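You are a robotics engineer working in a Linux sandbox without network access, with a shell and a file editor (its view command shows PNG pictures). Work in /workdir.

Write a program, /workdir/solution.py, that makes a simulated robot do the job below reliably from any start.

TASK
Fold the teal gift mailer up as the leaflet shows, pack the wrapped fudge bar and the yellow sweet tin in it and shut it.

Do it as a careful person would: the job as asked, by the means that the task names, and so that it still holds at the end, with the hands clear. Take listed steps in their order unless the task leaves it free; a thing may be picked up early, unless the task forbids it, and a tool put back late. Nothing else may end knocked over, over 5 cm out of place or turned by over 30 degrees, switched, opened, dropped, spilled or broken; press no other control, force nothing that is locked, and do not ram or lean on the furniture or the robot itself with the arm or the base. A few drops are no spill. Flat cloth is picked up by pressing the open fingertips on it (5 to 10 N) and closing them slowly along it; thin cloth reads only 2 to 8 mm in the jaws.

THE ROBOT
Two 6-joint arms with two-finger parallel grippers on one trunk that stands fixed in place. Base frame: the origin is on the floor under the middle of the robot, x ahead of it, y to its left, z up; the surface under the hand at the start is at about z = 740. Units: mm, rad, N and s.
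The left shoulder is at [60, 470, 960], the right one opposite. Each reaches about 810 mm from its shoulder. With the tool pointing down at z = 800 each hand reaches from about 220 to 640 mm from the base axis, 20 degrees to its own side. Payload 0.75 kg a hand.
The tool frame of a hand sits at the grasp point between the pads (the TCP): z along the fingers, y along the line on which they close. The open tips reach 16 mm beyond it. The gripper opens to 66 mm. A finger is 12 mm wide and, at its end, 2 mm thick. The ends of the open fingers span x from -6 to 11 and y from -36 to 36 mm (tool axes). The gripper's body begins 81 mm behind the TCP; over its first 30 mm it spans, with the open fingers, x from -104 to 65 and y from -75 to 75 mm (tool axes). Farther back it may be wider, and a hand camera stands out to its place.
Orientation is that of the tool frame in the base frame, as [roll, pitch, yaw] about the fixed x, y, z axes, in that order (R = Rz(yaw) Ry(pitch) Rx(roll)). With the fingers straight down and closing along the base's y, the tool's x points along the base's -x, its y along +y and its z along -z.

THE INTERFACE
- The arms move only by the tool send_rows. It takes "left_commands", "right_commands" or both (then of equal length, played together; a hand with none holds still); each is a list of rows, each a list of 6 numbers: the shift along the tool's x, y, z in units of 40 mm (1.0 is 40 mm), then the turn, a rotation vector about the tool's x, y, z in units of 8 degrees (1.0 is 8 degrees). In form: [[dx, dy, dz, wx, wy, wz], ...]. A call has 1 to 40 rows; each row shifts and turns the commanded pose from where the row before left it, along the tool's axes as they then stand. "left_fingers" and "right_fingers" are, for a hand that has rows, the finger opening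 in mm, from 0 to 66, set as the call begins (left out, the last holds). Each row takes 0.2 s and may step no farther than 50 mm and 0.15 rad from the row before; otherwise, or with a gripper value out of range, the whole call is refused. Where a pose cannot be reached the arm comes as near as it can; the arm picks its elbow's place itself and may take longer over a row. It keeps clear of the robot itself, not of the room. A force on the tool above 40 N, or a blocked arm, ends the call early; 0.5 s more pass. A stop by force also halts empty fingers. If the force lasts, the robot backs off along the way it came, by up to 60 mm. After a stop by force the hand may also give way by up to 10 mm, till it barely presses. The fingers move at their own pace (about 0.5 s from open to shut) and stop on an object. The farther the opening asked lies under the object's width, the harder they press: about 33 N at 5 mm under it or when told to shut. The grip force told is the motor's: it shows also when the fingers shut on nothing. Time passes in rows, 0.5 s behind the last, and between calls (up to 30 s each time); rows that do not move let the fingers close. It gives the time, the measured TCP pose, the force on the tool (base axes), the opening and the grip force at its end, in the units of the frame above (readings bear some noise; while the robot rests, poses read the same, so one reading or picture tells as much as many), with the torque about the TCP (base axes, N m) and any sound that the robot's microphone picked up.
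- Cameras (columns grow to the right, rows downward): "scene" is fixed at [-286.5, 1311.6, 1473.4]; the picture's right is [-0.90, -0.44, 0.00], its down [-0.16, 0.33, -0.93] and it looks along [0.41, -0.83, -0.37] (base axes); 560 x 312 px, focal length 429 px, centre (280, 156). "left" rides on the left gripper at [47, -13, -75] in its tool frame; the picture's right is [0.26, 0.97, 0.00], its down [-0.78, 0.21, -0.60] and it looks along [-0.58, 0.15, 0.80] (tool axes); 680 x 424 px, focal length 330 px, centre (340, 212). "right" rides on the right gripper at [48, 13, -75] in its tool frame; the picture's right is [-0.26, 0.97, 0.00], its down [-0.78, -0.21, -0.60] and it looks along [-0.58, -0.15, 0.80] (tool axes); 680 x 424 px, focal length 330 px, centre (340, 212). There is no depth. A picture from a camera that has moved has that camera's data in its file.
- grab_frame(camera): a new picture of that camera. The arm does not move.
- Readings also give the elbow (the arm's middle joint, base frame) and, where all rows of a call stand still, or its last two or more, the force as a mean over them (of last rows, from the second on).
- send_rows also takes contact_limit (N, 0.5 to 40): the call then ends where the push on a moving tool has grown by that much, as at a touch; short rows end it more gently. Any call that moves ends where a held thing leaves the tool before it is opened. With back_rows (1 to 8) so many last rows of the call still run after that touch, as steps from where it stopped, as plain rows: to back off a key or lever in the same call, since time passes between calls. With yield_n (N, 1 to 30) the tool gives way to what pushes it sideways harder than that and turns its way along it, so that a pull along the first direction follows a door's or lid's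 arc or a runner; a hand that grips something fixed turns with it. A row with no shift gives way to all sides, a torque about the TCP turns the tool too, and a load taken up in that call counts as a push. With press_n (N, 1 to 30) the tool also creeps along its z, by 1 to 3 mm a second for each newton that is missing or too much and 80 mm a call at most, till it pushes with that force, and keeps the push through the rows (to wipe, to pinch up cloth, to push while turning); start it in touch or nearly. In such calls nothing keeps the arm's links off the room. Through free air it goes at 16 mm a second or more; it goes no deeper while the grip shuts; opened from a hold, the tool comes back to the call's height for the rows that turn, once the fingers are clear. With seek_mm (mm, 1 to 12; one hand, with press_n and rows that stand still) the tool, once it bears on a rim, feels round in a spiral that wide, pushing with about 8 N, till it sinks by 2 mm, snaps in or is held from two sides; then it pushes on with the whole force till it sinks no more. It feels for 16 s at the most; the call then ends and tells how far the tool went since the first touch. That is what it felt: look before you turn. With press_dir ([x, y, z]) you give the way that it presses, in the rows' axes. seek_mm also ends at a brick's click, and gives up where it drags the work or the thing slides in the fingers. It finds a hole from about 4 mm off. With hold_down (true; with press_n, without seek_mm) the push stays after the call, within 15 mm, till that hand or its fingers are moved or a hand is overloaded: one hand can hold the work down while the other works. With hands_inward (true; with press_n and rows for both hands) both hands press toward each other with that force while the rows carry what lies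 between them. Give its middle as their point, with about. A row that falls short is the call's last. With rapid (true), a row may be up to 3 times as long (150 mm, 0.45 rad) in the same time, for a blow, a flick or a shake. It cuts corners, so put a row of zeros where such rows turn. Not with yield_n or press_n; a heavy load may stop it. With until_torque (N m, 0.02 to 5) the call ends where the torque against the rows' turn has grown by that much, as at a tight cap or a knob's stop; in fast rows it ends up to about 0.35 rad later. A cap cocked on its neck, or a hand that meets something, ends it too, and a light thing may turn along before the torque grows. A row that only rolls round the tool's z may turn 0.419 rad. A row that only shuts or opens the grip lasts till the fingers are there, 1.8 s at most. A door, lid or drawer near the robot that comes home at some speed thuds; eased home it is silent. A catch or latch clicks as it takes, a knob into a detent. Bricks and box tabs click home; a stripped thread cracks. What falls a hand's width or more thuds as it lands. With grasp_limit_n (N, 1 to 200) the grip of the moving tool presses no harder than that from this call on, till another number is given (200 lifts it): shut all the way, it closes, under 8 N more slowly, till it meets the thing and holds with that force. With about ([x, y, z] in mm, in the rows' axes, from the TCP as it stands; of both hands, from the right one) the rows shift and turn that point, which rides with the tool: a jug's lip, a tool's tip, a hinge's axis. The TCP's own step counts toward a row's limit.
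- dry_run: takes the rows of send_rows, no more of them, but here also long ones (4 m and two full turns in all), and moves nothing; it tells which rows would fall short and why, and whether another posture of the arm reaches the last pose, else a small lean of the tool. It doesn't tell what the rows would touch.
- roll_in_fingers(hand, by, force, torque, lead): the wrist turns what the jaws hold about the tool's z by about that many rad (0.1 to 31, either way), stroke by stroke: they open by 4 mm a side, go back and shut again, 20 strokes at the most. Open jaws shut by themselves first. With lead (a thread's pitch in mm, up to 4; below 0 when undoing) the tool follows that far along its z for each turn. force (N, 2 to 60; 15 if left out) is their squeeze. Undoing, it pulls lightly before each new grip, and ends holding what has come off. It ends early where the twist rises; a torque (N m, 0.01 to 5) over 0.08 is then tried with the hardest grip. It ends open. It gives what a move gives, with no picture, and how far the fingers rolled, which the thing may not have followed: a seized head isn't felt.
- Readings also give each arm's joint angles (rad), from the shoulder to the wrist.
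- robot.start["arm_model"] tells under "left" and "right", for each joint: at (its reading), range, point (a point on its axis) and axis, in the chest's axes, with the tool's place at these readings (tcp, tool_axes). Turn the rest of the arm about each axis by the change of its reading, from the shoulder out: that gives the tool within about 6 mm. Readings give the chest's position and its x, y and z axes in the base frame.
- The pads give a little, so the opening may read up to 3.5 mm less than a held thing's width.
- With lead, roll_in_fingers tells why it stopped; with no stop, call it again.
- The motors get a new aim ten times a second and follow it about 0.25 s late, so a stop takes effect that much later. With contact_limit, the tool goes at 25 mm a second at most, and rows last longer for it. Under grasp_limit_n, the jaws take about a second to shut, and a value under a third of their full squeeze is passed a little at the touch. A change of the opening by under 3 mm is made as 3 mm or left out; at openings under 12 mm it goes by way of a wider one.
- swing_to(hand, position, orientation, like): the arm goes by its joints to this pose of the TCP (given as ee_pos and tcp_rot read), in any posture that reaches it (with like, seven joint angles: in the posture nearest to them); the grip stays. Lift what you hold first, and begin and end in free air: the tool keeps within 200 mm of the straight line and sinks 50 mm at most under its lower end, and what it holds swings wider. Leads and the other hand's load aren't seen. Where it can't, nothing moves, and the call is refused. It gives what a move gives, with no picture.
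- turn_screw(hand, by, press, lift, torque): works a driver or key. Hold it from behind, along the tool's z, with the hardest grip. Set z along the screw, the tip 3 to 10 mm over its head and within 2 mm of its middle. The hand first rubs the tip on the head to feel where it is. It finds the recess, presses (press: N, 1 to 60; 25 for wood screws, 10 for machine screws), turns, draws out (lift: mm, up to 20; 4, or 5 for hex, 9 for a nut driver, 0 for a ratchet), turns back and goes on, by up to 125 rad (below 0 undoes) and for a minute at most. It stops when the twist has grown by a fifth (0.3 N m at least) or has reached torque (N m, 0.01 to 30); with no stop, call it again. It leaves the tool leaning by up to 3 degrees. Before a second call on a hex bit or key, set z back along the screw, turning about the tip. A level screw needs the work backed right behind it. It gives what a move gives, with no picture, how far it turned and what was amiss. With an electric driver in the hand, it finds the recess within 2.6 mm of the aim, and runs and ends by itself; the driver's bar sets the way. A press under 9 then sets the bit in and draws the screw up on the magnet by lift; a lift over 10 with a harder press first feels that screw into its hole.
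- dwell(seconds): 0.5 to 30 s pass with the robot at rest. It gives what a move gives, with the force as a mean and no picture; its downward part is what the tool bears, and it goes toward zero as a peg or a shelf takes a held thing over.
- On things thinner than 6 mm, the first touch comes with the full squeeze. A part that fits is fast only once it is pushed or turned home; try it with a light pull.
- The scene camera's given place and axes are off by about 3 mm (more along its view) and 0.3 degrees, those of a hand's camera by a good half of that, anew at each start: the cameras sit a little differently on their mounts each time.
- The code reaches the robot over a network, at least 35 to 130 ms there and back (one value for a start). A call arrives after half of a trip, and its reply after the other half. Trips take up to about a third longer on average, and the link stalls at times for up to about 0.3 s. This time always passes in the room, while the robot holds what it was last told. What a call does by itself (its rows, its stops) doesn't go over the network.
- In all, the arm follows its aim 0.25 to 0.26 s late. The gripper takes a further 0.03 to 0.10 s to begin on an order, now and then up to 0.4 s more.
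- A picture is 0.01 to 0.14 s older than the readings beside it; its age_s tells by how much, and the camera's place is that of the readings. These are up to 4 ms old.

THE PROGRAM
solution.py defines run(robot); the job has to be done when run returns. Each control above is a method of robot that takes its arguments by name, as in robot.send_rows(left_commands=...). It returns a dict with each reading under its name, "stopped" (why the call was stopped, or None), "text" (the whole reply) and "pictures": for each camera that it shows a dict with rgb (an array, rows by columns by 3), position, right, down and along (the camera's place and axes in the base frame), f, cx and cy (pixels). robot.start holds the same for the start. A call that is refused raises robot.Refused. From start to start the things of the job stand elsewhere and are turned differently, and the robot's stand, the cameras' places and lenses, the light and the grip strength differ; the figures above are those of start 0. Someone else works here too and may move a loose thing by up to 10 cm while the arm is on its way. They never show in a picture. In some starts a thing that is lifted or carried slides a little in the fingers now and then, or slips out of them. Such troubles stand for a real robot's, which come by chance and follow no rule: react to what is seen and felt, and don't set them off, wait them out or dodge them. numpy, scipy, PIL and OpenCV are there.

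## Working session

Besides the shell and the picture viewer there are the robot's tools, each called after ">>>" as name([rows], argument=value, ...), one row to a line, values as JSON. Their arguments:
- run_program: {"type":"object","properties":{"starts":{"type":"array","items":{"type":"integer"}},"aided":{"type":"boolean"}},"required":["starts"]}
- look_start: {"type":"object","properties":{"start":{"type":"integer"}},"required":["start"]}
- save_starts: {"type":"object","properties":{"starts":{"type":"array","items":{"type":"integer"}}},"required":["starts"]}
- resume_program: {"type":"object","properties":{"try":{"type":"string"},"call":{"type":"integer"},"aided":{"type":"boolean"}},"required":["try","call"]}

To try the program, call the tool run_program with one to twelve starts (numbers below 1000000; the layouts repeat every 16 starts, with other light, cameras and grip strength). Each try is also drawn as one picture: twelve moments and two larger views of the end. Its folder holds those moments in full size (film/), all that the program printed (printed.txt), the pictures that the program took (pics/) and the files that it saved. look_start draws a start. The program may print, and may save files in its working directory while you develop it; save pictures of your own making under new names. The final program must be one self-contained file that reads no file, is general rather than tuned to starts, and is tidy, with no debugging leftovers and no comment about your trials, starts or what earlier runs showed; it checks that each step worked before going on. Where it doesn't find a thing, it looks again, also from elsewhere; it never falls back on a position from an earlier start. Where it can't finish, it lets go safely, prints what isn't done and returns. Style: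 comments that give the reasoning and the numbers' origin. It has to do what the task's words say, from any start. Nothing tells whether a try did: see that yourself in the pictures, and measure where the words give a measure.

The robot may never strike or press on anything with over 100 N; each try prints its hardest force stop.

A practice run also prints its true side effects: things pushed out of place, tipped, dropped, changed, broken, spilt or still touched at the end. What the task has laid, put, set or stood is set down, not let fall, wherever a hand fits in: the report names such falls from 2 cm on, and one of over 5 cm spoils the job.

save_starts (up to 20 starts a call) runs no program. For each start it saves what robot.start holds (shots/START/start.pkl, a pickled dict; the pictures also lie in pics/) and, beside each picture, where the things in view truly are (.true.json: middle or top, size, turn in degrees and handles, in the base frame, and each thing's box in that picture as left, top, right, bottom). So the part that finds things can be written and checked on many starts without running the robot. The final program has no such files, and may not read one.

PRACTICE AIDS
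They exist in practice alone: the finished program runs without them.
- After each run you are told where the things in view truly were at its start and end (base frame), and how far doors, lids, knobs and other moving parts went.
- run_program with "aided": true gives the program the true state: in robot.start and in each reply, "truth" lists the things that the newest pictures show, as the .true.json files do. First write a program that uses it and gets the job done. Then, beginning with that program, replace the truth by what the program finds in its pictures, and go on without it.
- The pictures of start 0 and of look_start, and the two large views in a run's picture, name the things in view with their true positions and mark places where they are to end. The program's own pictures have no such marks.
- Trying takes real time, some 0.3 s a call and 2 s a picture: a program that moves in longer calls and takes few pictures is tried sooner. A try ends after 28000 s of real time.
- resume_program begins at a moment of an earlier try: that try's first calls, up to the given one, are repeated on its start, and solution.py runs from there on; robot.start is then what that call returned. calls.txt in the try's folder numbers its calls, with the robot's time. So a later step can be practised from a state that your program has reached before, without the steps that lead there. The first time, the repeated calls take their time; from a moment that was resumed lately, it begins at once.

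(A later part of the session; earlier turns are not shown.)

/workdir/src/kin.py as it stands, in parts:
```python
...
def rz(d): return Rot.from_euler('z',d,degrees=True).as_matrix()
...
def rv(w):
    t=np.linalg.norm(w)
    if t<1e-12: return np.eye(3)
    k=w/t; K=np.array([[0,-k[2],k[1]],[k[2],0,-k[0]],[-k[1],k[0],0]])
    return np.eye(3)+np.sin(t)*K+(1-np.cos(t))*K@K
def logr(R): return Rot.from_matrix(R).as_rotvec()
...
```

>>> run_program(starts=[3,8,9], aided=true)

```text
start 3: the program ran to its end; ended at 181 s after 133 calls; force stops 0; side effects: none; picture: runs/004_start3/film.png
truly, at the start (base frame, mm): teal gift mailer middle [379.0, -180.0, 741.0], turned -81.0 degrees; wrapped fudge bar middle [359.0, 131.0, 749.0], turned -33.0 degrees; teal gift mailer inside top [382.0, -179.0, 743.0], turned -81.0 degrees; yellow sweet tin middle [540.0, 78.0, 749.0], turned 23.0 degrees; teal gift mailer left inner wall middle [349.0, 4.0, 741.0], turned to 0.0 degrees (shut 90.0, open 0.0); teal gift mailer left wall top middle [354.0, -29.0, 741.0], turned to 0.0 degrees (shut 90.0, open 0.0); teal gift mailer front wall middle [296.0, -193.0, 741.0], turned to 0.0 degrees (shut 90.0, open 0.0); teal gift mailer back wall middle [462.0, -167.0, 741.0], turned to -0.0 degrees (shut 90.0, open 0.0); teal gift mailer left outer wall middle [360.0, -63.0, 741.0], turned to -0.0 degrees (shut 90.0, open 0.0); teal gift mailer left back ear middle [443.0, -60.0, 741.0], turned to 0.0 degrees (shut 90.0, open 0.0); teal gift mailer right outer wall middle [397.0, -298.0, 741.0], turned to -0.0 degrees (shut 90.0, open 0.0); teal gift mailer right front ear middle [314.0, -300.0, 741.0], turned to -0.0 degrees (shut 90.0, open 0.0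); teal gift mailer right back ear middle [477.0, -274.0, 741.0], turned to 0.0 degrees (shut 90.0, open 0.0); teal gift mailer left front ear middle [280.0, -86.0, 741.0], turned to -0.0 degrees (shut 90.0, open 0.0); teal gift mailer right wall top middle [403.0, -331.0, 741.0], turned to 0.0 degrees (shut 90.0, open 0.0); teal gift mailer left lid wing middle [527.0, -56.0, 741.0], turned to 0.0 degrees (shut 90.0, open 0.0)
truly, at the end (base frame, mm): teal gift mailer middle [379.0, -180.0, 741.0], turned -81.0 degrees; wrapped fudge bar middle [359.0, 131.0, 749.0], turned -33.0 degrees; teal gift mailer inside top [382.0, -179.0, 743.0], turned -81.0 degrees; yellow sweet tin middle [540.0, 78.0, 749.0], turned 23.0 degrees; teal gift mailer left inner wall middle [349.0, 4.0, 741.0], turned to 0.0 degrees (shut 90.0, open 0.0); teal gift mailer right inner wall middle [408.0, -364.0, 741.0], turned to 0.0 degrees (shut 90.0, open 0.0); teal gift mailer left wall top middle [354.0, -29.0, 741.0], turned to 0.0 degrees (shut 90.0, open 0.0); teal gift mailer right wall top middle [403.0, -331.0, 741.0], turned to 0.0 degrees (shut 90.0, open 0.0); teal gift mailer right front ear middle [314.0, -300.0, 741.0], turned to -0.0 degrees (shut 90.0, open 0.0); teal gift mailer right outer wall middle [397.0, -298.0, 741.0], turned to -0.0 degrees (shut 90.0, open 0.0); teal gift mailer left outer wall middle [360.0, -63.0, 741.0], turned to -0.0 degrees (shut 90.0, open 0.0); teal gift mailer left back ear middle [443.0, -60.0, 741.0], turned to 0.0 degrees (shut 90.0, open 0.0); teal gift mailer left front ear middle [280.0, -86.0, 741.0], turned to -0.0 degrees (shut 90.0, open 0.0); leaflet middle [605.0, -574.0, 873.0], turned -90.0 degrees; teal gift mailer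 right back ear middle [477.0, -274.0, 741.0], turned to 0.0 degrees (shut 90.0, open 0.0); teal gift mailer front wall middle [296.0, -193.0, 741.0], turned to 0.0 degrees (shut 90.0, open 0.0)
truly, parts that move: teal gift mailer left inner wall turns from 90 (shut) to 0 (open) degrees: 0 at the start, 0 to 0 on the way, 0 at the end; teal gift mailer left wall top turns from 90 (shut) to 0 (open) degrees: 0 at the start, 0 to 0 on the way, 0 at the end; teal gift mailer front wall turns from 90 (shut) to 0 (open) degrees: 0 at the start, 0 to 0 on the way, 0 at the end; teal gift mailer back wall turns from 90 (shut) to 0 (open) degrees: -0 at the start, -0 to -0 on the way, -0 at the end; teal gift mailer left outer wall turns from 90 (shut) to 0 (open) degrees: -0 at the start, -0 to -0 on the way, -0 at the end; teal gift mailer left back ear turns from 90 (shut) to 0 (open) degrees: 0 at the start, 0 to 0 on the way, 0 at the end; teal gift mailer right outer wall turns from 90 (shut) to 0 (open) degrees: -0 at the start, -0 to -0 on the way, -0 at the end; teal gift mailer right front ear turns from 90 (shut) to 0 (open) degrees: -0 at the start, -0 to -0 on the way, -0 at the end
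41.0], 'handles': [[345.0, 26.0, 741.0]], 'moves': 'turns', 'axis': [0.99, 0.16, 0.0], 'pivot': [354.0, -26.0, 741.0], 'now': 0.0, 'shut_open': [90.0, 0.0]}, {'name': 'teal gift mailer left wall top', 'centre': [354.0, -29.0, 741.0], 'moves': 'turns', 'axis': [0.99, 0.16, 0.0], 'pivot': [355.0, -33.0, 741.0], 'now': 0.0, 'shut_open': [90.0, 0.0]}, {'name': 'teal gift mailer front wall', 'centre': [296.0, -193.0, 741.0], 'moves': 'turns', 'axis': [-0.16, 0.99, 0.0], 'pivot': [326.0, -189.0, 741.0], 'now': 0.0, 'shut_open': [90.0, 0.0]}, {'name': 'teal gift mailer back wall', 'centre': [462.0, -167.0, 741.0], 'moves': 'turns', 'axis': [0.16, -0.99, 0.0], 'pivot': [431.0, -172.0, 741.0], 'now': -0.0, 'shut_open': [90.0, 0.0]}, {'name': 'teal gift mailer left outer wall', 'centre': [360.0, -63.0, 741.0], 'moves': 'turns', 'axis': [0.99, 0.16, 0.0], 'pivot': [365.0, -93.0, 741.0], 'now': -0.0, 'shut_open': [90.0, 0.0]}, {'name': 'teal gift mailer left back ear', 'centre': [443.0, -60.0, 741.0], 'handles': [[436.0, -43.0, 741.0]], 'moves': 'turns', 'axis': [0.99, 0.16, 0.0], 'pivot': [449.0, -83.0, 741.0], 'now': 0.0, 'shut_open': [90.0, 0.0]}, {'name': 'teal gift mailer right outer wall', 'centre': [397.0, -298.0, 741.0], 'moves': 'turns', 'axis': [-0.99, -0.16, 0.0], 'pivot': [392.0, -267.0, 741.0], 'now': -0.0, 'shut_open': [90.0, 0.0]}, {'name': 'teal gift mailer right front ear', 'centre': [314.0, -300.0, 741.0], 'handles': [[321.0, -317.0, 741.0]], 'moves': 'turns', 'axis': [-0.99, -0.16, 0.0], 'pivot': [308.0, -277.0, 741.0], 'now': -0.0, 'shut_open': [90.0, 0.0]}, {'name': 'teal gift mailer right back ear', 'centre': [477.0, -274.0, 741.0], 'handles': [[476.0, -292.0, 741.0]], 'moves': 'turns', 'axis': [-0.99, -0.16, 0.0], 'pivot': [476.0, -250.0, 741.0], 'now': 0.0, 'shut_open':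 [90.0, 0.0]}, {'name': 'teal gift mailer left front ear', 'centre': [280.0, -86.0, 741.0], 'handles': [[281.0, -68.0, 741.0]], 'moves': 'turns', 'axis': [0.99, 0.16, 0.0], 'pivot': [281.0, -110.0, 741.0], 'now': -0.0, 'shut_open': [90.0, 0.0]}, {'name': 'teal gift mailer right wall top', 'centre': [403.0, -331.0, 741.0], 'moves': 'turns', 'axis': [-0.99, -0.16, 0.0], 'pivot': [402.0, -327.0, 741.0], 'now': 0.0, 'shut_open': [90.0, 0.0]}, {'name': 'teal gift mailer left lid wing', 'centre': [527.0, -56.0, 741.0], 'handles': [[534.0, -33.0, 741.0]], 'moves': 'turns', 'axis': [0.99, 0.16, 0.0], 'pivot': [529.0, -78.0, 741.0], 'now': 0.0, 'shut_open': [90.0, 0.0]}], 'pictures': {}}

start 8: the program ran to its end; ended at 180 s after 133 calls; force stops 0; side effects: none; picture: runs/004_start8/film.png
truly, at the start (base frame, mm): teal gift mailer middle [327.0, -101.0, 741.0], turned -84.0 degrees; wrapped fudge bar middle [305.0, 221.0, 749.0], turned -18.0 degrees; teal gift mailer inside top [331.0, -100.0, 743.0], turned -84.0 degrees; yellow sweet tin middle [497.0, 180.0, 749.0], turned -5.0 degrees; teal gift mailer left inner wall middle [309.0, 84.0, 741.0], turned to 0.0 degrees (shut 90.0, open 0.0); teal gift mailer left wall top middle [312.0, 51.0, 741.0], turned to 0.0 degrees (shut 90.0, open 0.0); teal gift mailer left outer wall middle [315.0, 18.0, 741.0], turned to -0.0 degrees (shut 90.0, open 0.0); teal gift mailer left back ear middle [399.0, 16.0, 741.0], turned to 0.0 degrees (shut 90.0, open 0.0); teal gift mailer right outer wall middle [339.0, -219.0, 741.0], turned to -0.0 degrees (shut 90.0, open 0.0); teal gift mailer right front ear middle [256.0, -217.0, 741.0], turned to -0.0 degrees (shut 90.0, open 0.0); teal gift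 mailer front wall middle [244.0, -109.0, 741.0], turned to 0.0 degrees (shut 90.0, open 0.0); teal gift mailer right wall top middle [343.0, -253.0, 741.0], turned to 0.0 degrees (shut 90.0, open 0.0); teal gift mailer right back ear middle [420.0, -200.0, 741.0], turned to 0.0 degrees (shut 90.0, open 0.0); teal gift mailer back wall middle [411.0, -92.0, 741.0], turned to -0.0 degrees (shut 90.0, open 0.0); teal gift mailer left lid wing middle [483.0, 15.0, 741.0], turned to 0.0 degrees (shut 90.0, open 0.0); teal gift mailer right inner wall middle [346.0, -286.0, 741.0], turned to 0.0 degrees (shut 90.0, open 0.0)
truly, at the end (base frame, mm): teal gift mailer middle [327.0, -101.0, 741.0], turned -84.0 degrees; wrapped fudge bar middle [305.0, 221.0, 749.0], turned -18.0 degrees; teal gift mailer inside top [331.0, -100.0, 743.0], turned -84.0 degrees; yellow sweet tin middle [497.0, 180.0, 749.0], turned -5.0 degrees; teal gift mailer left inner wall middle [309.0, 84.0, 741.0], turned to 0.0 degrees (shut 90.0, open 0.0); teal gift mailer left wall top middle [312.0, 51.0, 741.0], turned to 0.0 degrees (shut 90.0, open 0.0); teal gift mailer left outer wall middle [315.0, 18.0, 741.0], turned to -0.0 degrees (shut 90.0, open 0.0); teal gift mailer left back ear middle [399.0, 16.0, 741.0], turned to 0.0 degrees (shut 90.0, open 0.0); teal gift mailer left front ear middle [234.0, -1.0, 741.0], turned to -0.0 degrees (shut 90.0, open 0.0); leaflet middle [532.0, -599.0, 873.0], turned -78.0 degrees; teal gift mailer right inner wall middle [346.0, -286.0, 741.0], turned to 0.0 degrees (shut 90.0, open 0.0); teal gift mailer left lid wing middle [483.0, 15.0, 741.0], turned to 0.0 degrees (shut 90.0, open 0.0); teal gift mailer right wall top middle [343.0,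 -253.0, 741.0], turned to 0.0 degrees (shut 90.0, open 0.0); teal gift mailer right outer wall middle [339.0, -219.0, 741.0], turned to -0.0 degrees (shut 90.0, open 0.0); teal gift mailer right front ear middle [256.0, -217.0, 741.0], turned to -0.0 degrees (shut 90.0, open 0.0); teal gift mailer back wall middle [411.0, -92.0, 741.0], turned to -0.0 degrees (shut 90.0, open 0.0)
truly, parts that move: teal gift mailer left inner wall turns from 90 (shut) to 0 (open) degrees: 0 at the start, 0 to 0 on the way, 0 at the end; teal gift mailer left wall top turns from 90 (shut) to 0 (open) degrees: 0 at the start, 0 to 0 on the way, 0 at the end; teal gift mailer left outer wall turns from 90 (shut) to 0 (open) degrees: -0 at the start, -0 to -0 on the way, -0 at the end; teal gift mailer left back ear turns from 90 (shut) to 0 (open) degrees: 0 at the start, 0 to 0 on the way, 0 at the end; teal gift mailer right outer wall turns from 90 (shut) to 0 (open) degrees: -0 at the start, -0 to -0 on the way, -0 at the end; teal gift mailer right front ear turns from 90 (shut) to 0 (open) degrees: -0 at the start, -0 to -0 on the way, -0 at the end; teal gift mailer front wall turns from 90 (shut) to 0 (open) degrees: 0 at the start, 0 to 0 on the way, 0 at the end; teal gift mailer right wall top turns from 90 (shut) to 0 (open) degrees: 0 at the start, 0 to 0 on the way, 0 at the end
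': [309.0, 84.0, 741.0], 'handles': [[306.0, 107.0, 741.0]], 'moves': 'turns', 'axis': [0.99, 0.1, 0.0], 'pivot': [312.0, 55.0, 741.0], 'now': 0.0, 'shut_open': [90.0, 0.0]}, {'name': 'teal gift mailer left wall top', 'centre': [312.0, 51.0, 741.0], 'moves': 'turns', 'axis': [0.99, 0.1, 0.0], 'pivot': [312.0, 48.0, 741.0], 'now': 0.0, 'shut_open': [90.0, 0.0]}, {'name': 'teal gift mailer left outer wall', 'centre': [315.0, 18.0, 741.0], 'moves': 'turns', 'axis': [0.99, 0.1, 0.0], 'pivot': [318.0, -13.0, 741.0], 'now': -0.0, 'shut_open': [90.0, 0.0]}, {'name': 'teal gift mailer left back ear', 'centre': [399.0, 16.0, 741.0], 'handles': [[393.0, 33.0, 741.0]], 'moves': 'turns', 'axis': [0.99, 0.1, 0.0], 'pivot': [403.0, -8.0, 741.0], 'now': 0.0, 'shut_open': [90.0, 0.0]}, {'name': 'teal gift mailer right outer wall', 'centre': [339.0, -219.0, 741.0], 'moves': 'turns', 'axis': [-0.99, -0.1, 0.0], 'pivot': [336.0, -189.0, 741.0], 'now': -0.0, 'shut_open': [90.0, 0.0]}, {'name': 'teal gift mailer front wall', 'centre': [244.0, -109.0, 741.0], 'moves': 'turns', 'axis': [-0.1, 0.99, 0.0], 'pivot': [274.0, -106.0, 741.0], 'now': 0.0, 'shut_open': [90.0, 0.0]}, {'name': 'teal gift mailer right front ear', 'centre': [256.0, -217.0, 741.0], 'handles': [[262.0, -234.0, 741.0]], 'moves': 'turns', 'axis': [-0.99, -0.1, 0.0], 'pivot': [252.0, -194.0, 741.0], 'now': -0.0, 'shut_open': [90.0, 0.0]}, {'name': 'teal gift mailer right wall top', 'centre': [343.0, -253.0, 741.0], 'moves': 'turns', 'axis': [-0.99, -0.1, 0.0], 'pivot': [342.0, -249.0, 741.0], 'now': 0.0, 'shut_open': [90.0, 0.0]}, {'name': 'teal gift mailer back wall', 'centre': [411.0, -92.0, 741.0], 'moves': 'turns', 'axis': [0.1, -0.99, 0.0], 'pivot': [381.0, -95.0, 741.0], 'now': -0.0, 'shut_open': [90.0, 0.0]}, {'name': 'teal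 gift mailer right back ear', 'centre': [420.0, -200.0, 741.0], 'handles': [[418.0, -219.0, 741.0]], 'moves': 'turns', 'axis': [-0.99, -0.1, 0.0], 'pivot': [420.0, -177.0, 741.0], 'now': 0.0, 'shut_open': [90.0, 0.0]}, {'name': 'teal gift mailer left lid wing', 'centre': [483.0, 15.0, 741.0], 'handles': [[492.0, 38.0, 741.0]], 'moves': 'turns', 'axis': [0.99, 0.1, 0.0], 'pivot': [484.0, -8.0, 741.0], 'now': 0.0, 'shut_open': [90.0, 0.0]}, {'name': 'teal gift mailer right inner wall', 'centre': [346.0, -286.0, 741.0], 'handles': [[348.0, -308.0, 741.0]], 'moves': 'turns', 'axis': [-0.99, -0.1, 0.0], 'pivot': [343.0, -256.0, 741.0], 'now': 0.0, 'shut_open': [90.0, 0.0]}], 'pictures': {}}

start 9: the program ran to its end; ended at 176 s after 133 calls; force stops 0; side effects: none; picture: runs/004_start9/film.png
truly, at the start (base frame, mm): teal gift mailer middle [316.0, -120.0, 741.0], turned -73.0 degrees; wrapped fudge bar middle [336.0, 177.0, 749.0], turned 16.0 degrees; teal gift mailer inside top [320.0, -119.0, 743.0], turned -73.0 degrees; yellow sweet tin middle [525.0, 184.0, 749.0], turned 1.0 degrees; teal gift mailer right back ear middle [427.0, -200.0, 741.0], turned to 0.0 degrees (shut 90.0, open 0.0); teal gift mailer right outer wall middle [351.0, -234.0, 741.0], turned to -0.0 degrees (shut 90.0, open 0.0); teal gift mailer back wall middle [396.0, -96.0, 741.0], turned to -0.0 degrees (shut 90.0, open 0.0); teal gift mailer right wall top middle [361.0, -266.0, 741.0], turned to 0.0 degrees (shut 90.0, open 0.0); teal gift mailer right inner wall middle [370.0, -298.0, 741.0], turned to 0.0 degrees (shut 90.0, open 0.0); teal gift mailer right lid wing middle [504.0, -166.0, 741.0], turned to 0.0 degrees (shut 90.0, open 0.0); teal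 gift mailer right front ear middle [269.0, -248.0, 741.0], turned to -0.0 degrees (shut 90.0, open 0.0); teal gift mailer lid middle [475.0, -71.0, 741.0], turned to -0.0 degrees (shut 90.0, open 0.0); teal gift mailer front wall middle [236.0, -145.0, 741.0], turned to 0.0 degrees (shut 90.0, open 0.0); teal gift mailer left back ear middle [363.0, 8.0, 741.0], turned to 0.0 degrees (shut 90.0, open 0.0); teal gift mailer left outer wall middle [281.0, -6.0, 741.0], turned to -0.0 degrees (shut 90.0, open 0.0); teal gift mailer left lid wing middle [446.0, 24.0, 741.0], turned to 0.0 degrees (shut 90.0, open 0.0)
truly, at the end (base frame, mm): teal gift mailer middle [316.0, -120.0, 741.0], turned -73.0 degrees; wrapped fudge bar middle [336.0, 177.0, 749.0], turned 16.0 degrees; teal gift mailer inside top [320.0, -119.0, 743.0], turned -73.0 degrees; yellow sweet tin middle [525.0, 184.0, 749.0], turned 1.0 degrees; teal gift mailer left inner wall middle [261.0, 58.0, 741.0], turned to 0.0 degrees (shut 90.0, open 0.0); teal gift mailer left wall top middle [271.0, 26.0, 741.0], turned to 0.0 degrees (shut 90.0, open 0.0); teal gift mailer left back ear middle [363.0, 8.0, 741.0], turned to 0.0 degrees (shut 90.0, open 0.0); teal gift mailer left lid wing middle [446.0, 24.0, 741.0], turned to 0.0 degrees (shut 90.0, open 0.0); teal gift mailer left outer wall middle [281.0, -6.0, 741.0], turned to -0.0 degrees (shut 90.0, open 0.0); teal gift mailer right inner wall middle [370.0, -298.0, 741.0], turned to 0.0 degrees (shut 90.0, open 0.0); teal gift mailer right wall top middle [361.0, -266.0, 741.0], turned to 0.0 degrees (shut 90.0, open 0.0); teal gift mailer right front ear middle [269.0, -248.0, 741.0], turned to -0.0 degrees (shut 90.0, open 0.0); teal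 gift mailer right outer wall middle [351.0, -234.0, 741.0], turned to -0.0 degrees (shut 90.0, open 0.0); teal gift mailer left front ear middle [205.0, -41.0, 741.0], turned to -0.0 degrees (shut 90.0, open 0.0); leaflet middle [621.0, -547.0, 873.0], turned -98.0 degrees; teal gift mailer back wall middle [396.0, -96.0, 741.0], turned to -0.0 degrees (shut 90.0, open 0.0)
truly, parts that move: teal gift mailer right back ear turns from 90 (shut) to 0 (open) degrees: 0 at the start, 0 to 0 on the way, 0 at the end; teal gift mailer right outer wall turns from 90 (shut) to 0 (open) degrees: -0 at the start, -0 to -0 on the way, -0 at the end; teal gift mailer back wall turns from 90 (shut) to 0 (open) degrees: -0 at the start, -0 to -0 on the way, -0 at the end; teal gift mailer right wall top turns from 90 (shut) to 0 (open) degrees: 0 at the start, 0 to 0 on the way, 0 at the end; teal gift mailer right inner wall turns from 90 (shut) to 0 (open) degrees: 0 at the start, 0 to 0 on the way, 0 at the end; teal gift mailer right lid wing turns from 90 (shut) to 0 (open) degrees: 0 at the start, 0 to 0 on the way, 0 at the end; teal gift mailer right front ear turns from 90 (shut) to 0 (open) degrees: -0 at the start, -0 to -0 on the way, -0 at the end; teal gift mailer lid turns from 90 (shut) to 0 (open) degrees: -0 at the start, -0 to -0 on the way, -0 at the end
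00.0, 741.0], 'handles': [[428.0, -218.0, 741.0]], 'moves': 'turns', 'axis': [-0.96, -0.29, 0.0], 'pivot': [422.0, -177.0, 741.0], 'now': 0.0, 'shut_open': [90.0, 0.0]}, {'name': 'teal gift mailer right outer wall', 'centre': [351.0, -234.0, 741.0], 'moves': 'turns', 'axis': [-0.96, -0.29, 0.0], 'pivot': [342.0, -205.0, 741.0], 'now': -0.0, 'shut_open': [90.0, 0.0]}, {'name': 'teal gift mailer back wall', 'centre': [396.0, -96.0, 741.0], 'moves': 'turns', 'axis': [0.29, -0.96, 0.0], 'pivot': [367.0, -105.0, 741.0], 'now': -0.0, 'shut_open': [90.0, 0.0]}, {'name': 'teal gift mailer right wall top', 'centre': [361.0, -266.0, 741.0], 'moves': 'turns', 'axis': [-0.96, -0.29, 0.0], 'pivot': [360.0, -263.0, 741.0], 'now': 0.0, 'shut_open': [90.0, 0.0]}, {'name': 'teal gift mailer right inner wall', 'centre': [370.0, -298.0, 741.0], 'handles': [[377.0, -320.0, 741.0]], 'moves': 'turns', 'axis': [-0.96, -0.29, 0.0], 'pivot': [362.0, -270.0, 741.0], 'now': 0.0, 'shut_open': [90.0, 0.0]}, {'name': 'teal gift mailer right lid wing', 'centre': [504.0, -166.0, 741.0], 'handles': [[521.0, -184.0, 741.0]], 'moves': 'turns', 'axis': [-0.96, -0.29, 0.0], 'pivot': [496.0, -146.0, 741.0], 'now': 0.0, 'shut_open': [90.0, 0.0]}, {'name': 'teal gift mailer right front ear', 'centre': [269.0, -248.0, 741.0], 'handles': [[278.0, -264.0, 741.0]], 'moves': 'turns', 'axis': [-0.96, -0.29, 0.0], 'pivot': [260.0, -226.0, 741.0], 'now': -0.0, 'shut_open': [90.0, 0.0]}, {'name': 'teal gift mailer lid', 'centre': [475.0, -71.0, 741.0], 'moves': 'turns', 'axis': [0.29, -0.96, 0.0], 'pivot': [425.0, -87.0, 741.0], 'now': -0.0, 'shut_open': [90.0, 0.0]}, {'name': 'teal gift mailer front wall', 'centre': [236.0, -145.0, 741.0], 'moves': 'turns', 'axis': [-0.29, 0.96, 0.0], 'pivot': [265.0, -136.0, 741.0],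 'now': 0.0, 'shut_open': [90.0, 0.0]}, {'name': 'teal gift mailer left back ear', 'centre': [363.0, 8.0, 741.0], 'handles': [[354.0, 24.0, 741.0]], 'moves': 'turns', 'axis': [0.96, 0.29, 0.0], 'pivot': [372.0, -14.0, 741.0], 'now': 0.0, 'shut_open': [90.0, 0.0]}, {'name': 'teal gift mailer left outer wall', 'centre': [281.0, -6.0, 741.0], 'moves': 'turns', 'axis': [0.96, 0.29, 0.0], 'pivot': [290.0, -36.0, 741.0], 'now': -0.0, 'shut_open': [90.0, 0.0]}, {'name': 'teal gift mailer left lid wing', 'centre': [446.0, 24.0, 741.0], 'handles': [[450.0, 47.0, 741.0]], 'moves': 'turns', 'axis': [0.96, 0.29, 0.0], 'pivot': [451.0, 2.0, 741.0], 'now': 0.0, 'shut_open': [90.0, 0.0]}], 'pictures': {}}
```

```bash
cd /workdir; head -24 runs/004_start3/printed.txt | tr '\n' ' '; sed -n 25p runs/004_start3/printed.txt | cut -c1-700; ls -l --time-style=full-iso runs/004_start*/log.pkl runs/004_start*/pics/000_left.png
cat > tools/fit0.py <<'E'
import sys,pickle,numpy as np,cv2
sys.path.insert(0,'/workdir/src')
from kin import *
from scipy.optimize import least_squares
from scipy import ndimage as ndi
# half outline, mm
HALF=np.array([(272,0),(272,51),(269.5,61),(262,68.5),(252,71),(217.6,71.5),(217.6,76.7),(212,76.7),(194,128),(170,128),(150,120),(135,109),(122,94),(116.5,77),(114,76.7),(114,85),(111,85),(111,109),(98,133),(56,133),(56,85),(53.5,85),(53.5,149.3),(50,149.3),(50,156),(48,215),
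 (-48,215),(-50,156),(-50,149.3),(-53.5,149.3),(-53.5,85),(-56,85),(-56,133),(-98,133),(-111,109),(-111,85),(-114,85),(-114,10),(-107,7),(-104,0)],float)
def full(H): return np.vstack([H,(H*[1,-1])[-2:0:-1]])
def teal(rgb):
    f=rgb.astype('f4')+6
    return (f[...,1]+f[...,2]-2*f[...,0])/(f.sum(-1))
def proj(P,c,R,pic):
    q=(P-c)@R
    return np.stack([q[:,0]/q[:,2]*pic['f']+pic['cx']-.5,q[:,1]/q[:,2]*pic['f']+pic['cy']-.5],1),q[:,2]
E
python3 - <<'E'
import sys; sys.path.insert(0,'/workdir/tools')
from fit0 import *
L=pickle.load(open('/workdir/runs/004_start3/log.pkl','rb'))
ims=[]
for l in L[1:4]:
    rgb=l['pic']['rgb']; t=teal(rgb)
    ims.append(np.hstack([rgb,np.repeat(np.clip(128+t*200,0,255).astype('u1')[...,None],3,2)]))
cv2.imwrite('/workdir/v/a.png',cv2.resize(np.vstack(ims)[...,::-1],None,fx=.7,fy=.7))
E
```

```text
[369.9, -193.9, 1017.9] 0.8 [369.9, -193.9, 1017.9] 1.5 [369.9, -193.8, 1017.9] 2.3 [369.9, -193.7, 1018.0] 3.1 [370.1, -193.5, 1018.1] 3.9 [370.1, -192.7, 1018.0] 4.6 [369.5, -191.5, 1018.1] 5.4 [369.7, -190.9, 1018.0] 6.2 [369.9, -188.8, 1017.7] 7.0 [370.2, -188.4, 1017.7] 7.8 [369.8, -187.3, 1018.7] 8.6 [370.2, -186.8, 1018.6] 9.3 [370.3, -186.5, 1018.6] 10.1 [370.4, -186.3, 1018.6] 10.9 [370.6, -186.1, 1018.6] 11.7 [370.5, -186.1, 1018.5] 12.5 [370.5, -186.2, 1018.4] 13.3 [370.0, -186.9, 1017.8] 14.0 [369.6, -187.2, 1015.7] 14.8 [368.9, -187.7, 1015.0] 15.6 [369.2, -188.5, 1014.4] 16.4 [369.3, -189.1, 1014.0] 17.2 [369.5, -189.6, 1014.4] 18.0 [369.5, -190.9, 1014.3] 18.8 {'stopped': None, 'text': 'right hand would fall short: row 2 (row 2: the arm is stretched; short by 240.0 mm and 0.0 rad; no clear posture reaches the last pose from here)', 'right hand would fall short': 'row 2 (row 2: the arm is stretched; short by 240.0 mm and 0.0 rad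; no clear posture reaches the last pose from here)', 'truth': [{'name': 'teal gift mailer', 'centre': [379.0, -180.0, 741.0], 'size': [176.0, 107.0, 3.0], 'yaw': -81.0, 'tilt': 0, 'foot_top_z': [740.0, 743.0]}, {'name': 'wrapped fudge bar', 'centre': [359.0, 131.0, 749.0], 'size': [96.0, 36.0, 18.0], 'yaw': -33.0, 'tilt': 0, 'foot_top_z': [740.0, 758.0]}, {'name': 'teal gift mailer inside', 'top': [382.0, -179.0, 743.0], 's
-rw-r--r-- 1 agent agent 47539511 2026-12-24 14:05:20.026099168 +0000 runs/004_start3/log.pkl
-rw-r--r-- 1 agent agent   370261 1970-01-01 00:00:00.000000000 +0000 runs/004_start3/pics/000_left.png
-rw-r--r-- 1 agent agent 47539227 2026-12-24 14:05:19.038099126 +0000 runs/004_start8/log.pkl
-rw-r--r-- 1 agent agent   359610 1970-01-01 00:00:00.000000000 +0000 runs/004_start8/pics/000_left.png
-rw-r--r-- 1 agent agent 47539701 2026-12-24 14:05:20.338099181 +0000 runs/004_start9/log.pkl
-rw-r--r-- 1 agent agent   341535 1970-01-01 00:00:00.000000000 +0000 runs/004_start9/pics/000_left.png
```

View /workdir/v/a.png

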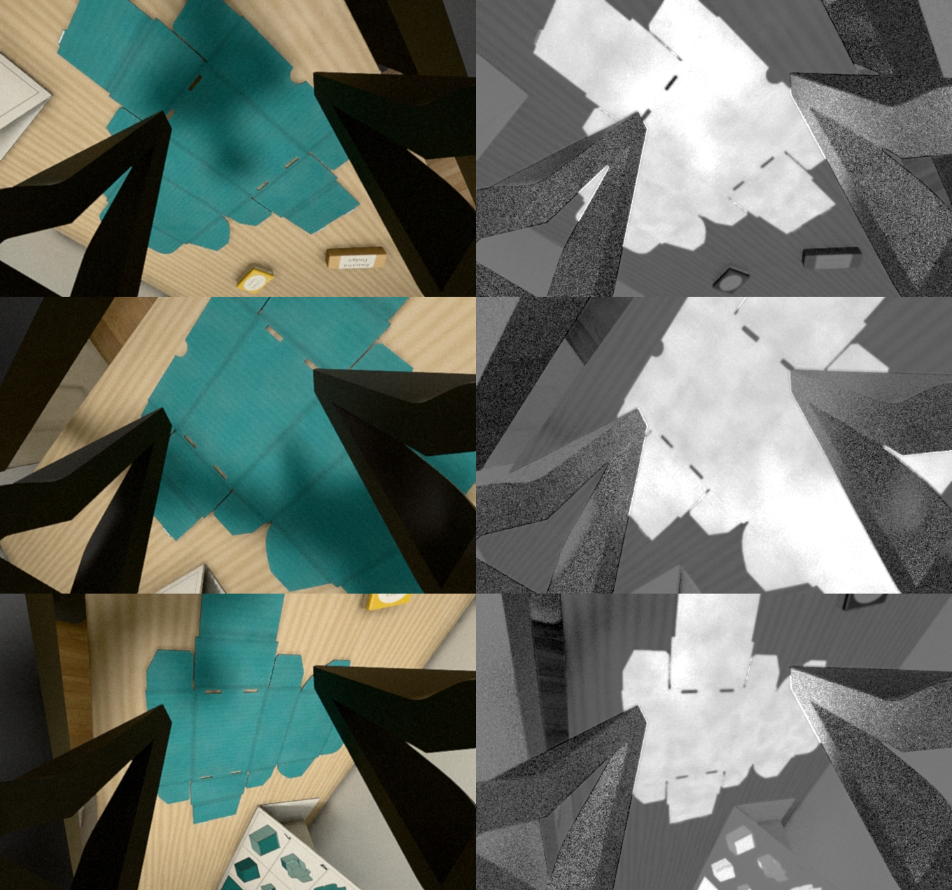

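```bash
cd /workdir; cat >> tools/fit0.py <<'E'
def make_sdf(H):
    k=2;X0,Y0=-300,-400
    m=np.zeros((800*k,800*k),'u1')
    cv2.fillPoly(m,[np.round((full(H)[:,::-1]-[Y0,X0])*k*16).astype('i4')],1,shift=4)
    d=(ndi.distance_transform_edt(1-m)-ndi.distance_transform_edt(m))/k
    return lambda P: ndi.map_coordinates(d,[(P[:,0]-X0)*k,(P[:,1]-Y0)*k],order=1,mode='nearest')
def masks(rgb):
    g=cv2.GaussianBlur(rgb,(0,0),1.2); t=teal(g); br=g.max(-1)
    T=(t>.25)&(br>30); W=(t<-.05)&(br>60)
    T=cv2.morphologyEx(T.astype('u1'),cv2.MORPH_OPEN,np.ones((5,5))).astype(bool)
    return T,W
def coarse(pic,c,R,sdf,Z=1.5):
    T,W=masks(pic['rgb'])
    T&=~pic['fm'];W&=~pic['fm']
    lab,n=ndi.label(T); sz=np.bincount(lab.ravel()); sz[0]=0; T=(sz>.08*sz.max())[lab]
    E=T&~ndi.binary_erosion(T,border_value=1)&ndi.binary_dilation(W,iterations=4)
    def rays(M,n):
        v,u=np.nonzero(M); i=np.linspace(0,len(u)-1,min(n,len(u))).astype(int)
        return np.stack([(u[i]+.5-pic['cx'])/pic['f'],(v[i]+.5-pic['cy'])/pic['f'],np.ones(len(i))],1)
    re,rt,rw=rays(E,400),rays(T,300),rays(W&ndi.binary_dilation(T,iterations=30),300)
    def res(x):
        RR=rv(x[3:]/300)@R; cc=c+x[:3]
        def s(r):
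            d=r@RR.T; return sdf(cc+d*((Z-cc[2])/np.minimum(d[:,2],-.05))[:,None])
        return np.r_[s(re),np.maximum(s(rt),0),np.minimum(s(rw),0),x[:3]/3,x[3:]/8]
    x=np.zeros(6)
    for fs in (20,6,2): x=least_squares(res,x,loss='cauchy',f_scale=fs,diff_step=None,x_scale=5,max_nfev=25).x
    return c+x[:3],rv(x[3:]/300)@R
def samples(H,step=3):
    F=full(H); P=[];N=[];I=[]
    for i in range(len(F)):
        a,b=F[i],F[(i+1)%len(F)]; L=np.linalg.norm(b-a)
        if L<5: continue
        t=(b-a)/L
        for u in np.arange(2,L-1.9,step): P.append(a+t*u);N.append([t[1],-t[0]]);I.append((i,u/L))
    return np.array(P),np.array(N),np.array(I)
def edges(pic,P3,N3,c,R,rad):
    uv,z=proj(P3,c,R,pic); n=proj(P3+N3*.5,c,R,pic)[0]-uv
    t3=np.cross(N3,[0,0,1]); t=proj(P3+t3*.5,c,R,pic)[0]-uv; t/=np.linalg.norm(t,axis=1)[:,None]
    n=n-t*(n*t).sum(1)[:,None]; n/=np.linalg.norm(n,axis=1)[:,None]
    s=np.arange(-rad-3,rad+3.01,.5)
    g=uv[:,None]+n[:,None]*s[None,:,None]
    h,w=pic['rgb'].shape[:2]
    ok=(z>0)&(g[...,0].min(1)>1)&(g[...,0].max(1)<w-2)&(g[...,1].min(1)>1)&(g[...,1].max(1)<h-2)
    gx,gy=g[...,0].astype('f4'),g[...,1].astype('f4')
    im=cv2.remap(cv2.GaussianBlur(pic['rgb'].astype('f4'),(0,0),.7),gx,gy,cv2.INTER_LINEAR)
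    ok&=cv2.remap(pic['fm'].astype('u1'),gx,gy,cv2.INTER_NEAREST).max(1)==0
    t=teal(im); ok&=(t[:,0]>.2)&(t[:,-1]<.0)
    q=(im[...,1]+im[...,2])/2-im[...,0]
    mid=(q[:,:2].mean(1)+q[:,-2:].mean(1))/2
    k=np.argmax(q<mid[:,None],1).clip(1,None); i=np.arange(len(k))
    off=s[k-1]+.5*(q[i,k-1]-mid)/(q[i,k-1]-q[i,k]+1e-6)
    return ok&(np.abs(off)<=rad),uv+n*off[:,None],n
def fine(pic,c,R,H,Z=1.5):
    P,N,I=samples(H); P3=np.c_[P,np.full(len(P),Z)];N3=np.c_[N,0*P[:,0]]
    for rad in (8,4,2.5):
        ok,e,n=edges(pic,P3,N3,c,R,rad)
        f=lambda x:((proj(P3[ok],c+x[:3],rv(x[3:]/300)@R,pic)[0]-e[ok])*n[ok]).sum(1)
        o=least_squares(f,np.zeros(6),loss='cauchy',f_scale=rad/5); x=o.x
        c,R=c+x[:3],rv(x[3:]/300)@R
    return c,R,dict(ok=ok,e=e[ok],n=n[ok],I=I[ok],res=o.fun,P3=P3[ok])
def boxframe(start):
    m=[t for t in start['truth'] if t['name']=='teal gift mailer'][0]
    return np.array(m['centre'][:2]+[740.]),rz(m['yaw']+90)
E
cat > tools/c1.py <<'E'
from fit0 import *
sdf=make_sdf(HALF); out=[]
for s in (3,8,9):
    L=pickle.load(open(f'/workdir/runs/004_start{s}/log.pkl','rb')); st=L[0]; o,B=boxframe(st)
    for h in ('right','left'):
        LL=[l for l in L[1:] if l['h']==h]
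        fm=np.percentile([l['pic']['rgb'].max(-1) for l in LL],80,axis=0)<70
        fm=ndi.binary_dilation(ndi.binary_opening(fm,iterations=2),iterations=4)
        for l in LL:
            p=l['pic'];p['fm']=fm
            R0=B.T@np.array([p['right'],p['down'],p['along']]).T; R0=Rot.from_matrix(R0).as_matrix(); c0=B.T@(p['position']-o)
            c,R=coarse(p,c0,R0,sdf); c,R,d=fine(p,c,R,HALF)
            l.update(c=c,R=R,d=d,s=s,o=o,B=B,c0=c0,R0=R0); out.append(l)
            if s==3: print(s,h,(c-c0).round(1),np.degrees(logr(R@R0.T)).round(1),len(d['e']),np.median(np.abs(d['res'])).round(2))
pickle.dump(out,open('/workdir/v/c1.pkl','wb'))
E
cd tools; time python3 c1.py | awk 'NR%3==0'
```

```text
3 right [-3.1  4.2  1.4] [-0.3 -3.1  0.7] 291 0.35
3 right [-0.9  6.1 -7.3] [-3.2  0.2  0.4] 321 0.42
3 right [-1.4  8.3  1.4] [-1.2 -2.6  0.8] 220 0.29
3 right [-0.9  3.3 -1.8] [-1.6 -2.7  0.1] 280 0.26
3 right [-3.9  3.5 -0.6] [-0.4 -2.   1.6] 380 0.29
3 right [-4.5  6.6 -9.5] [-3.1  0.6  1. ] 305 0.55
3 right [2.  8.2 1.3] [-4.2 -2.   0.6] 358 0.36
3 right [-0.8  2.7  0.6] [-3.7  0.4  1.5] 341 0.27
3 left [ 8.7 -0.8  0.2] [-1.4  2.4  3.9] 245 0.34
3 left [ 3.6 -7.4 -1.5] [-1.3  2.5  3.6] 335 0.28
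3 left [-0.2 -6.9  1. ] [-0.8  1.6  5.1] 322 0.26
3 left [10.6  4.5 -1.5] [-2.2  3.   3.1] 210 0.38
3 left [ 3.7 -5.   0.6] [-1.3  2.3  3.6] 271 0.5
3 left [ 8.6  2.9 -2.6] [-2.4  3.2  2.7] 291 0.36
3 left [ 7.6 -5.1 -0. ] [-1.3  2.2  4.1] 227 0.32
3 left [11.8  0.2 -0. ] [-1.1  2.4  4.2] 221 0.23
3 left [-6.  -4.1 -8.5] [-2.1  1.9  2.3] 305 0.33
real	0m14.162s
user	0m13.951s
sys	0m0.484s
```

```bash
cd /workdir/tools; cat > c2.py <<'E'
from fit0 import *
out=pickle.load(open('/workdir/v/c1.pkl','rb'))
k=4
X,Y=np.meshgrid(np.arange(285,-125,-1/k),np.arange(230,-10,-1/k),indexing='ij')
acc=np.zeros(X.shape+(3,));ws=np.zeros(X.shape)
for l in out:
    if np.median(np.abs(l['d']['res']))>.45: continue
    p=l['pic']
    for sg in (1,-1):
        uv,z=proj(np.stack([X.ravel(),sg*Y.ravel(),X.ravel()*0+1.5],1),l['c'],l['R'],p)
        u,v=[uv[:,i].reshape(X.shape).astype('f4') for i in (0,1)]
        im=cv2.remap(p['rgb'],u,v,cv2.INTER_LINEAR); m=cv2.remap((~p['fm']).astype('u1'),u,v,cv2.INTER_NEAREST)
        w=m*(200/z.reshape(X.shape))**6
        acc+=im*w[...,None];ws+=w
im=np.clip(acc/ws[...,None]*1.3,0,255).astype('u1')[...,::-1].copy()
P=np.stack([(230-HALF[:,1])*k,(285-HALF[:,0])*k],1)
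for p in P: cv2.circle(im,tuple(np.round(p).astype(int)),2,(0,0,255),-1)
for x in (53.5,114.2,217.7,-53.5): cv2.line(im,(900,int((285-x)*k)),(950,int((285-x)*k)),(0,0,255),1)
for y,x in ((88.3,0),(149.3,0),(156.1,0),(85,84),(76.7,165)): cv2.line(im,(int((230-y)*k),int((285-x)*k)),(int((230-y)*k),int((285-x)*k)+30),(0,0,255),1)
cv2.imwrite('/workdir/v/a.png',im)
E
time python3 c2.py
```

```text
real	0m16.315s
user	0m29.694s
sys	0m2.216s
```

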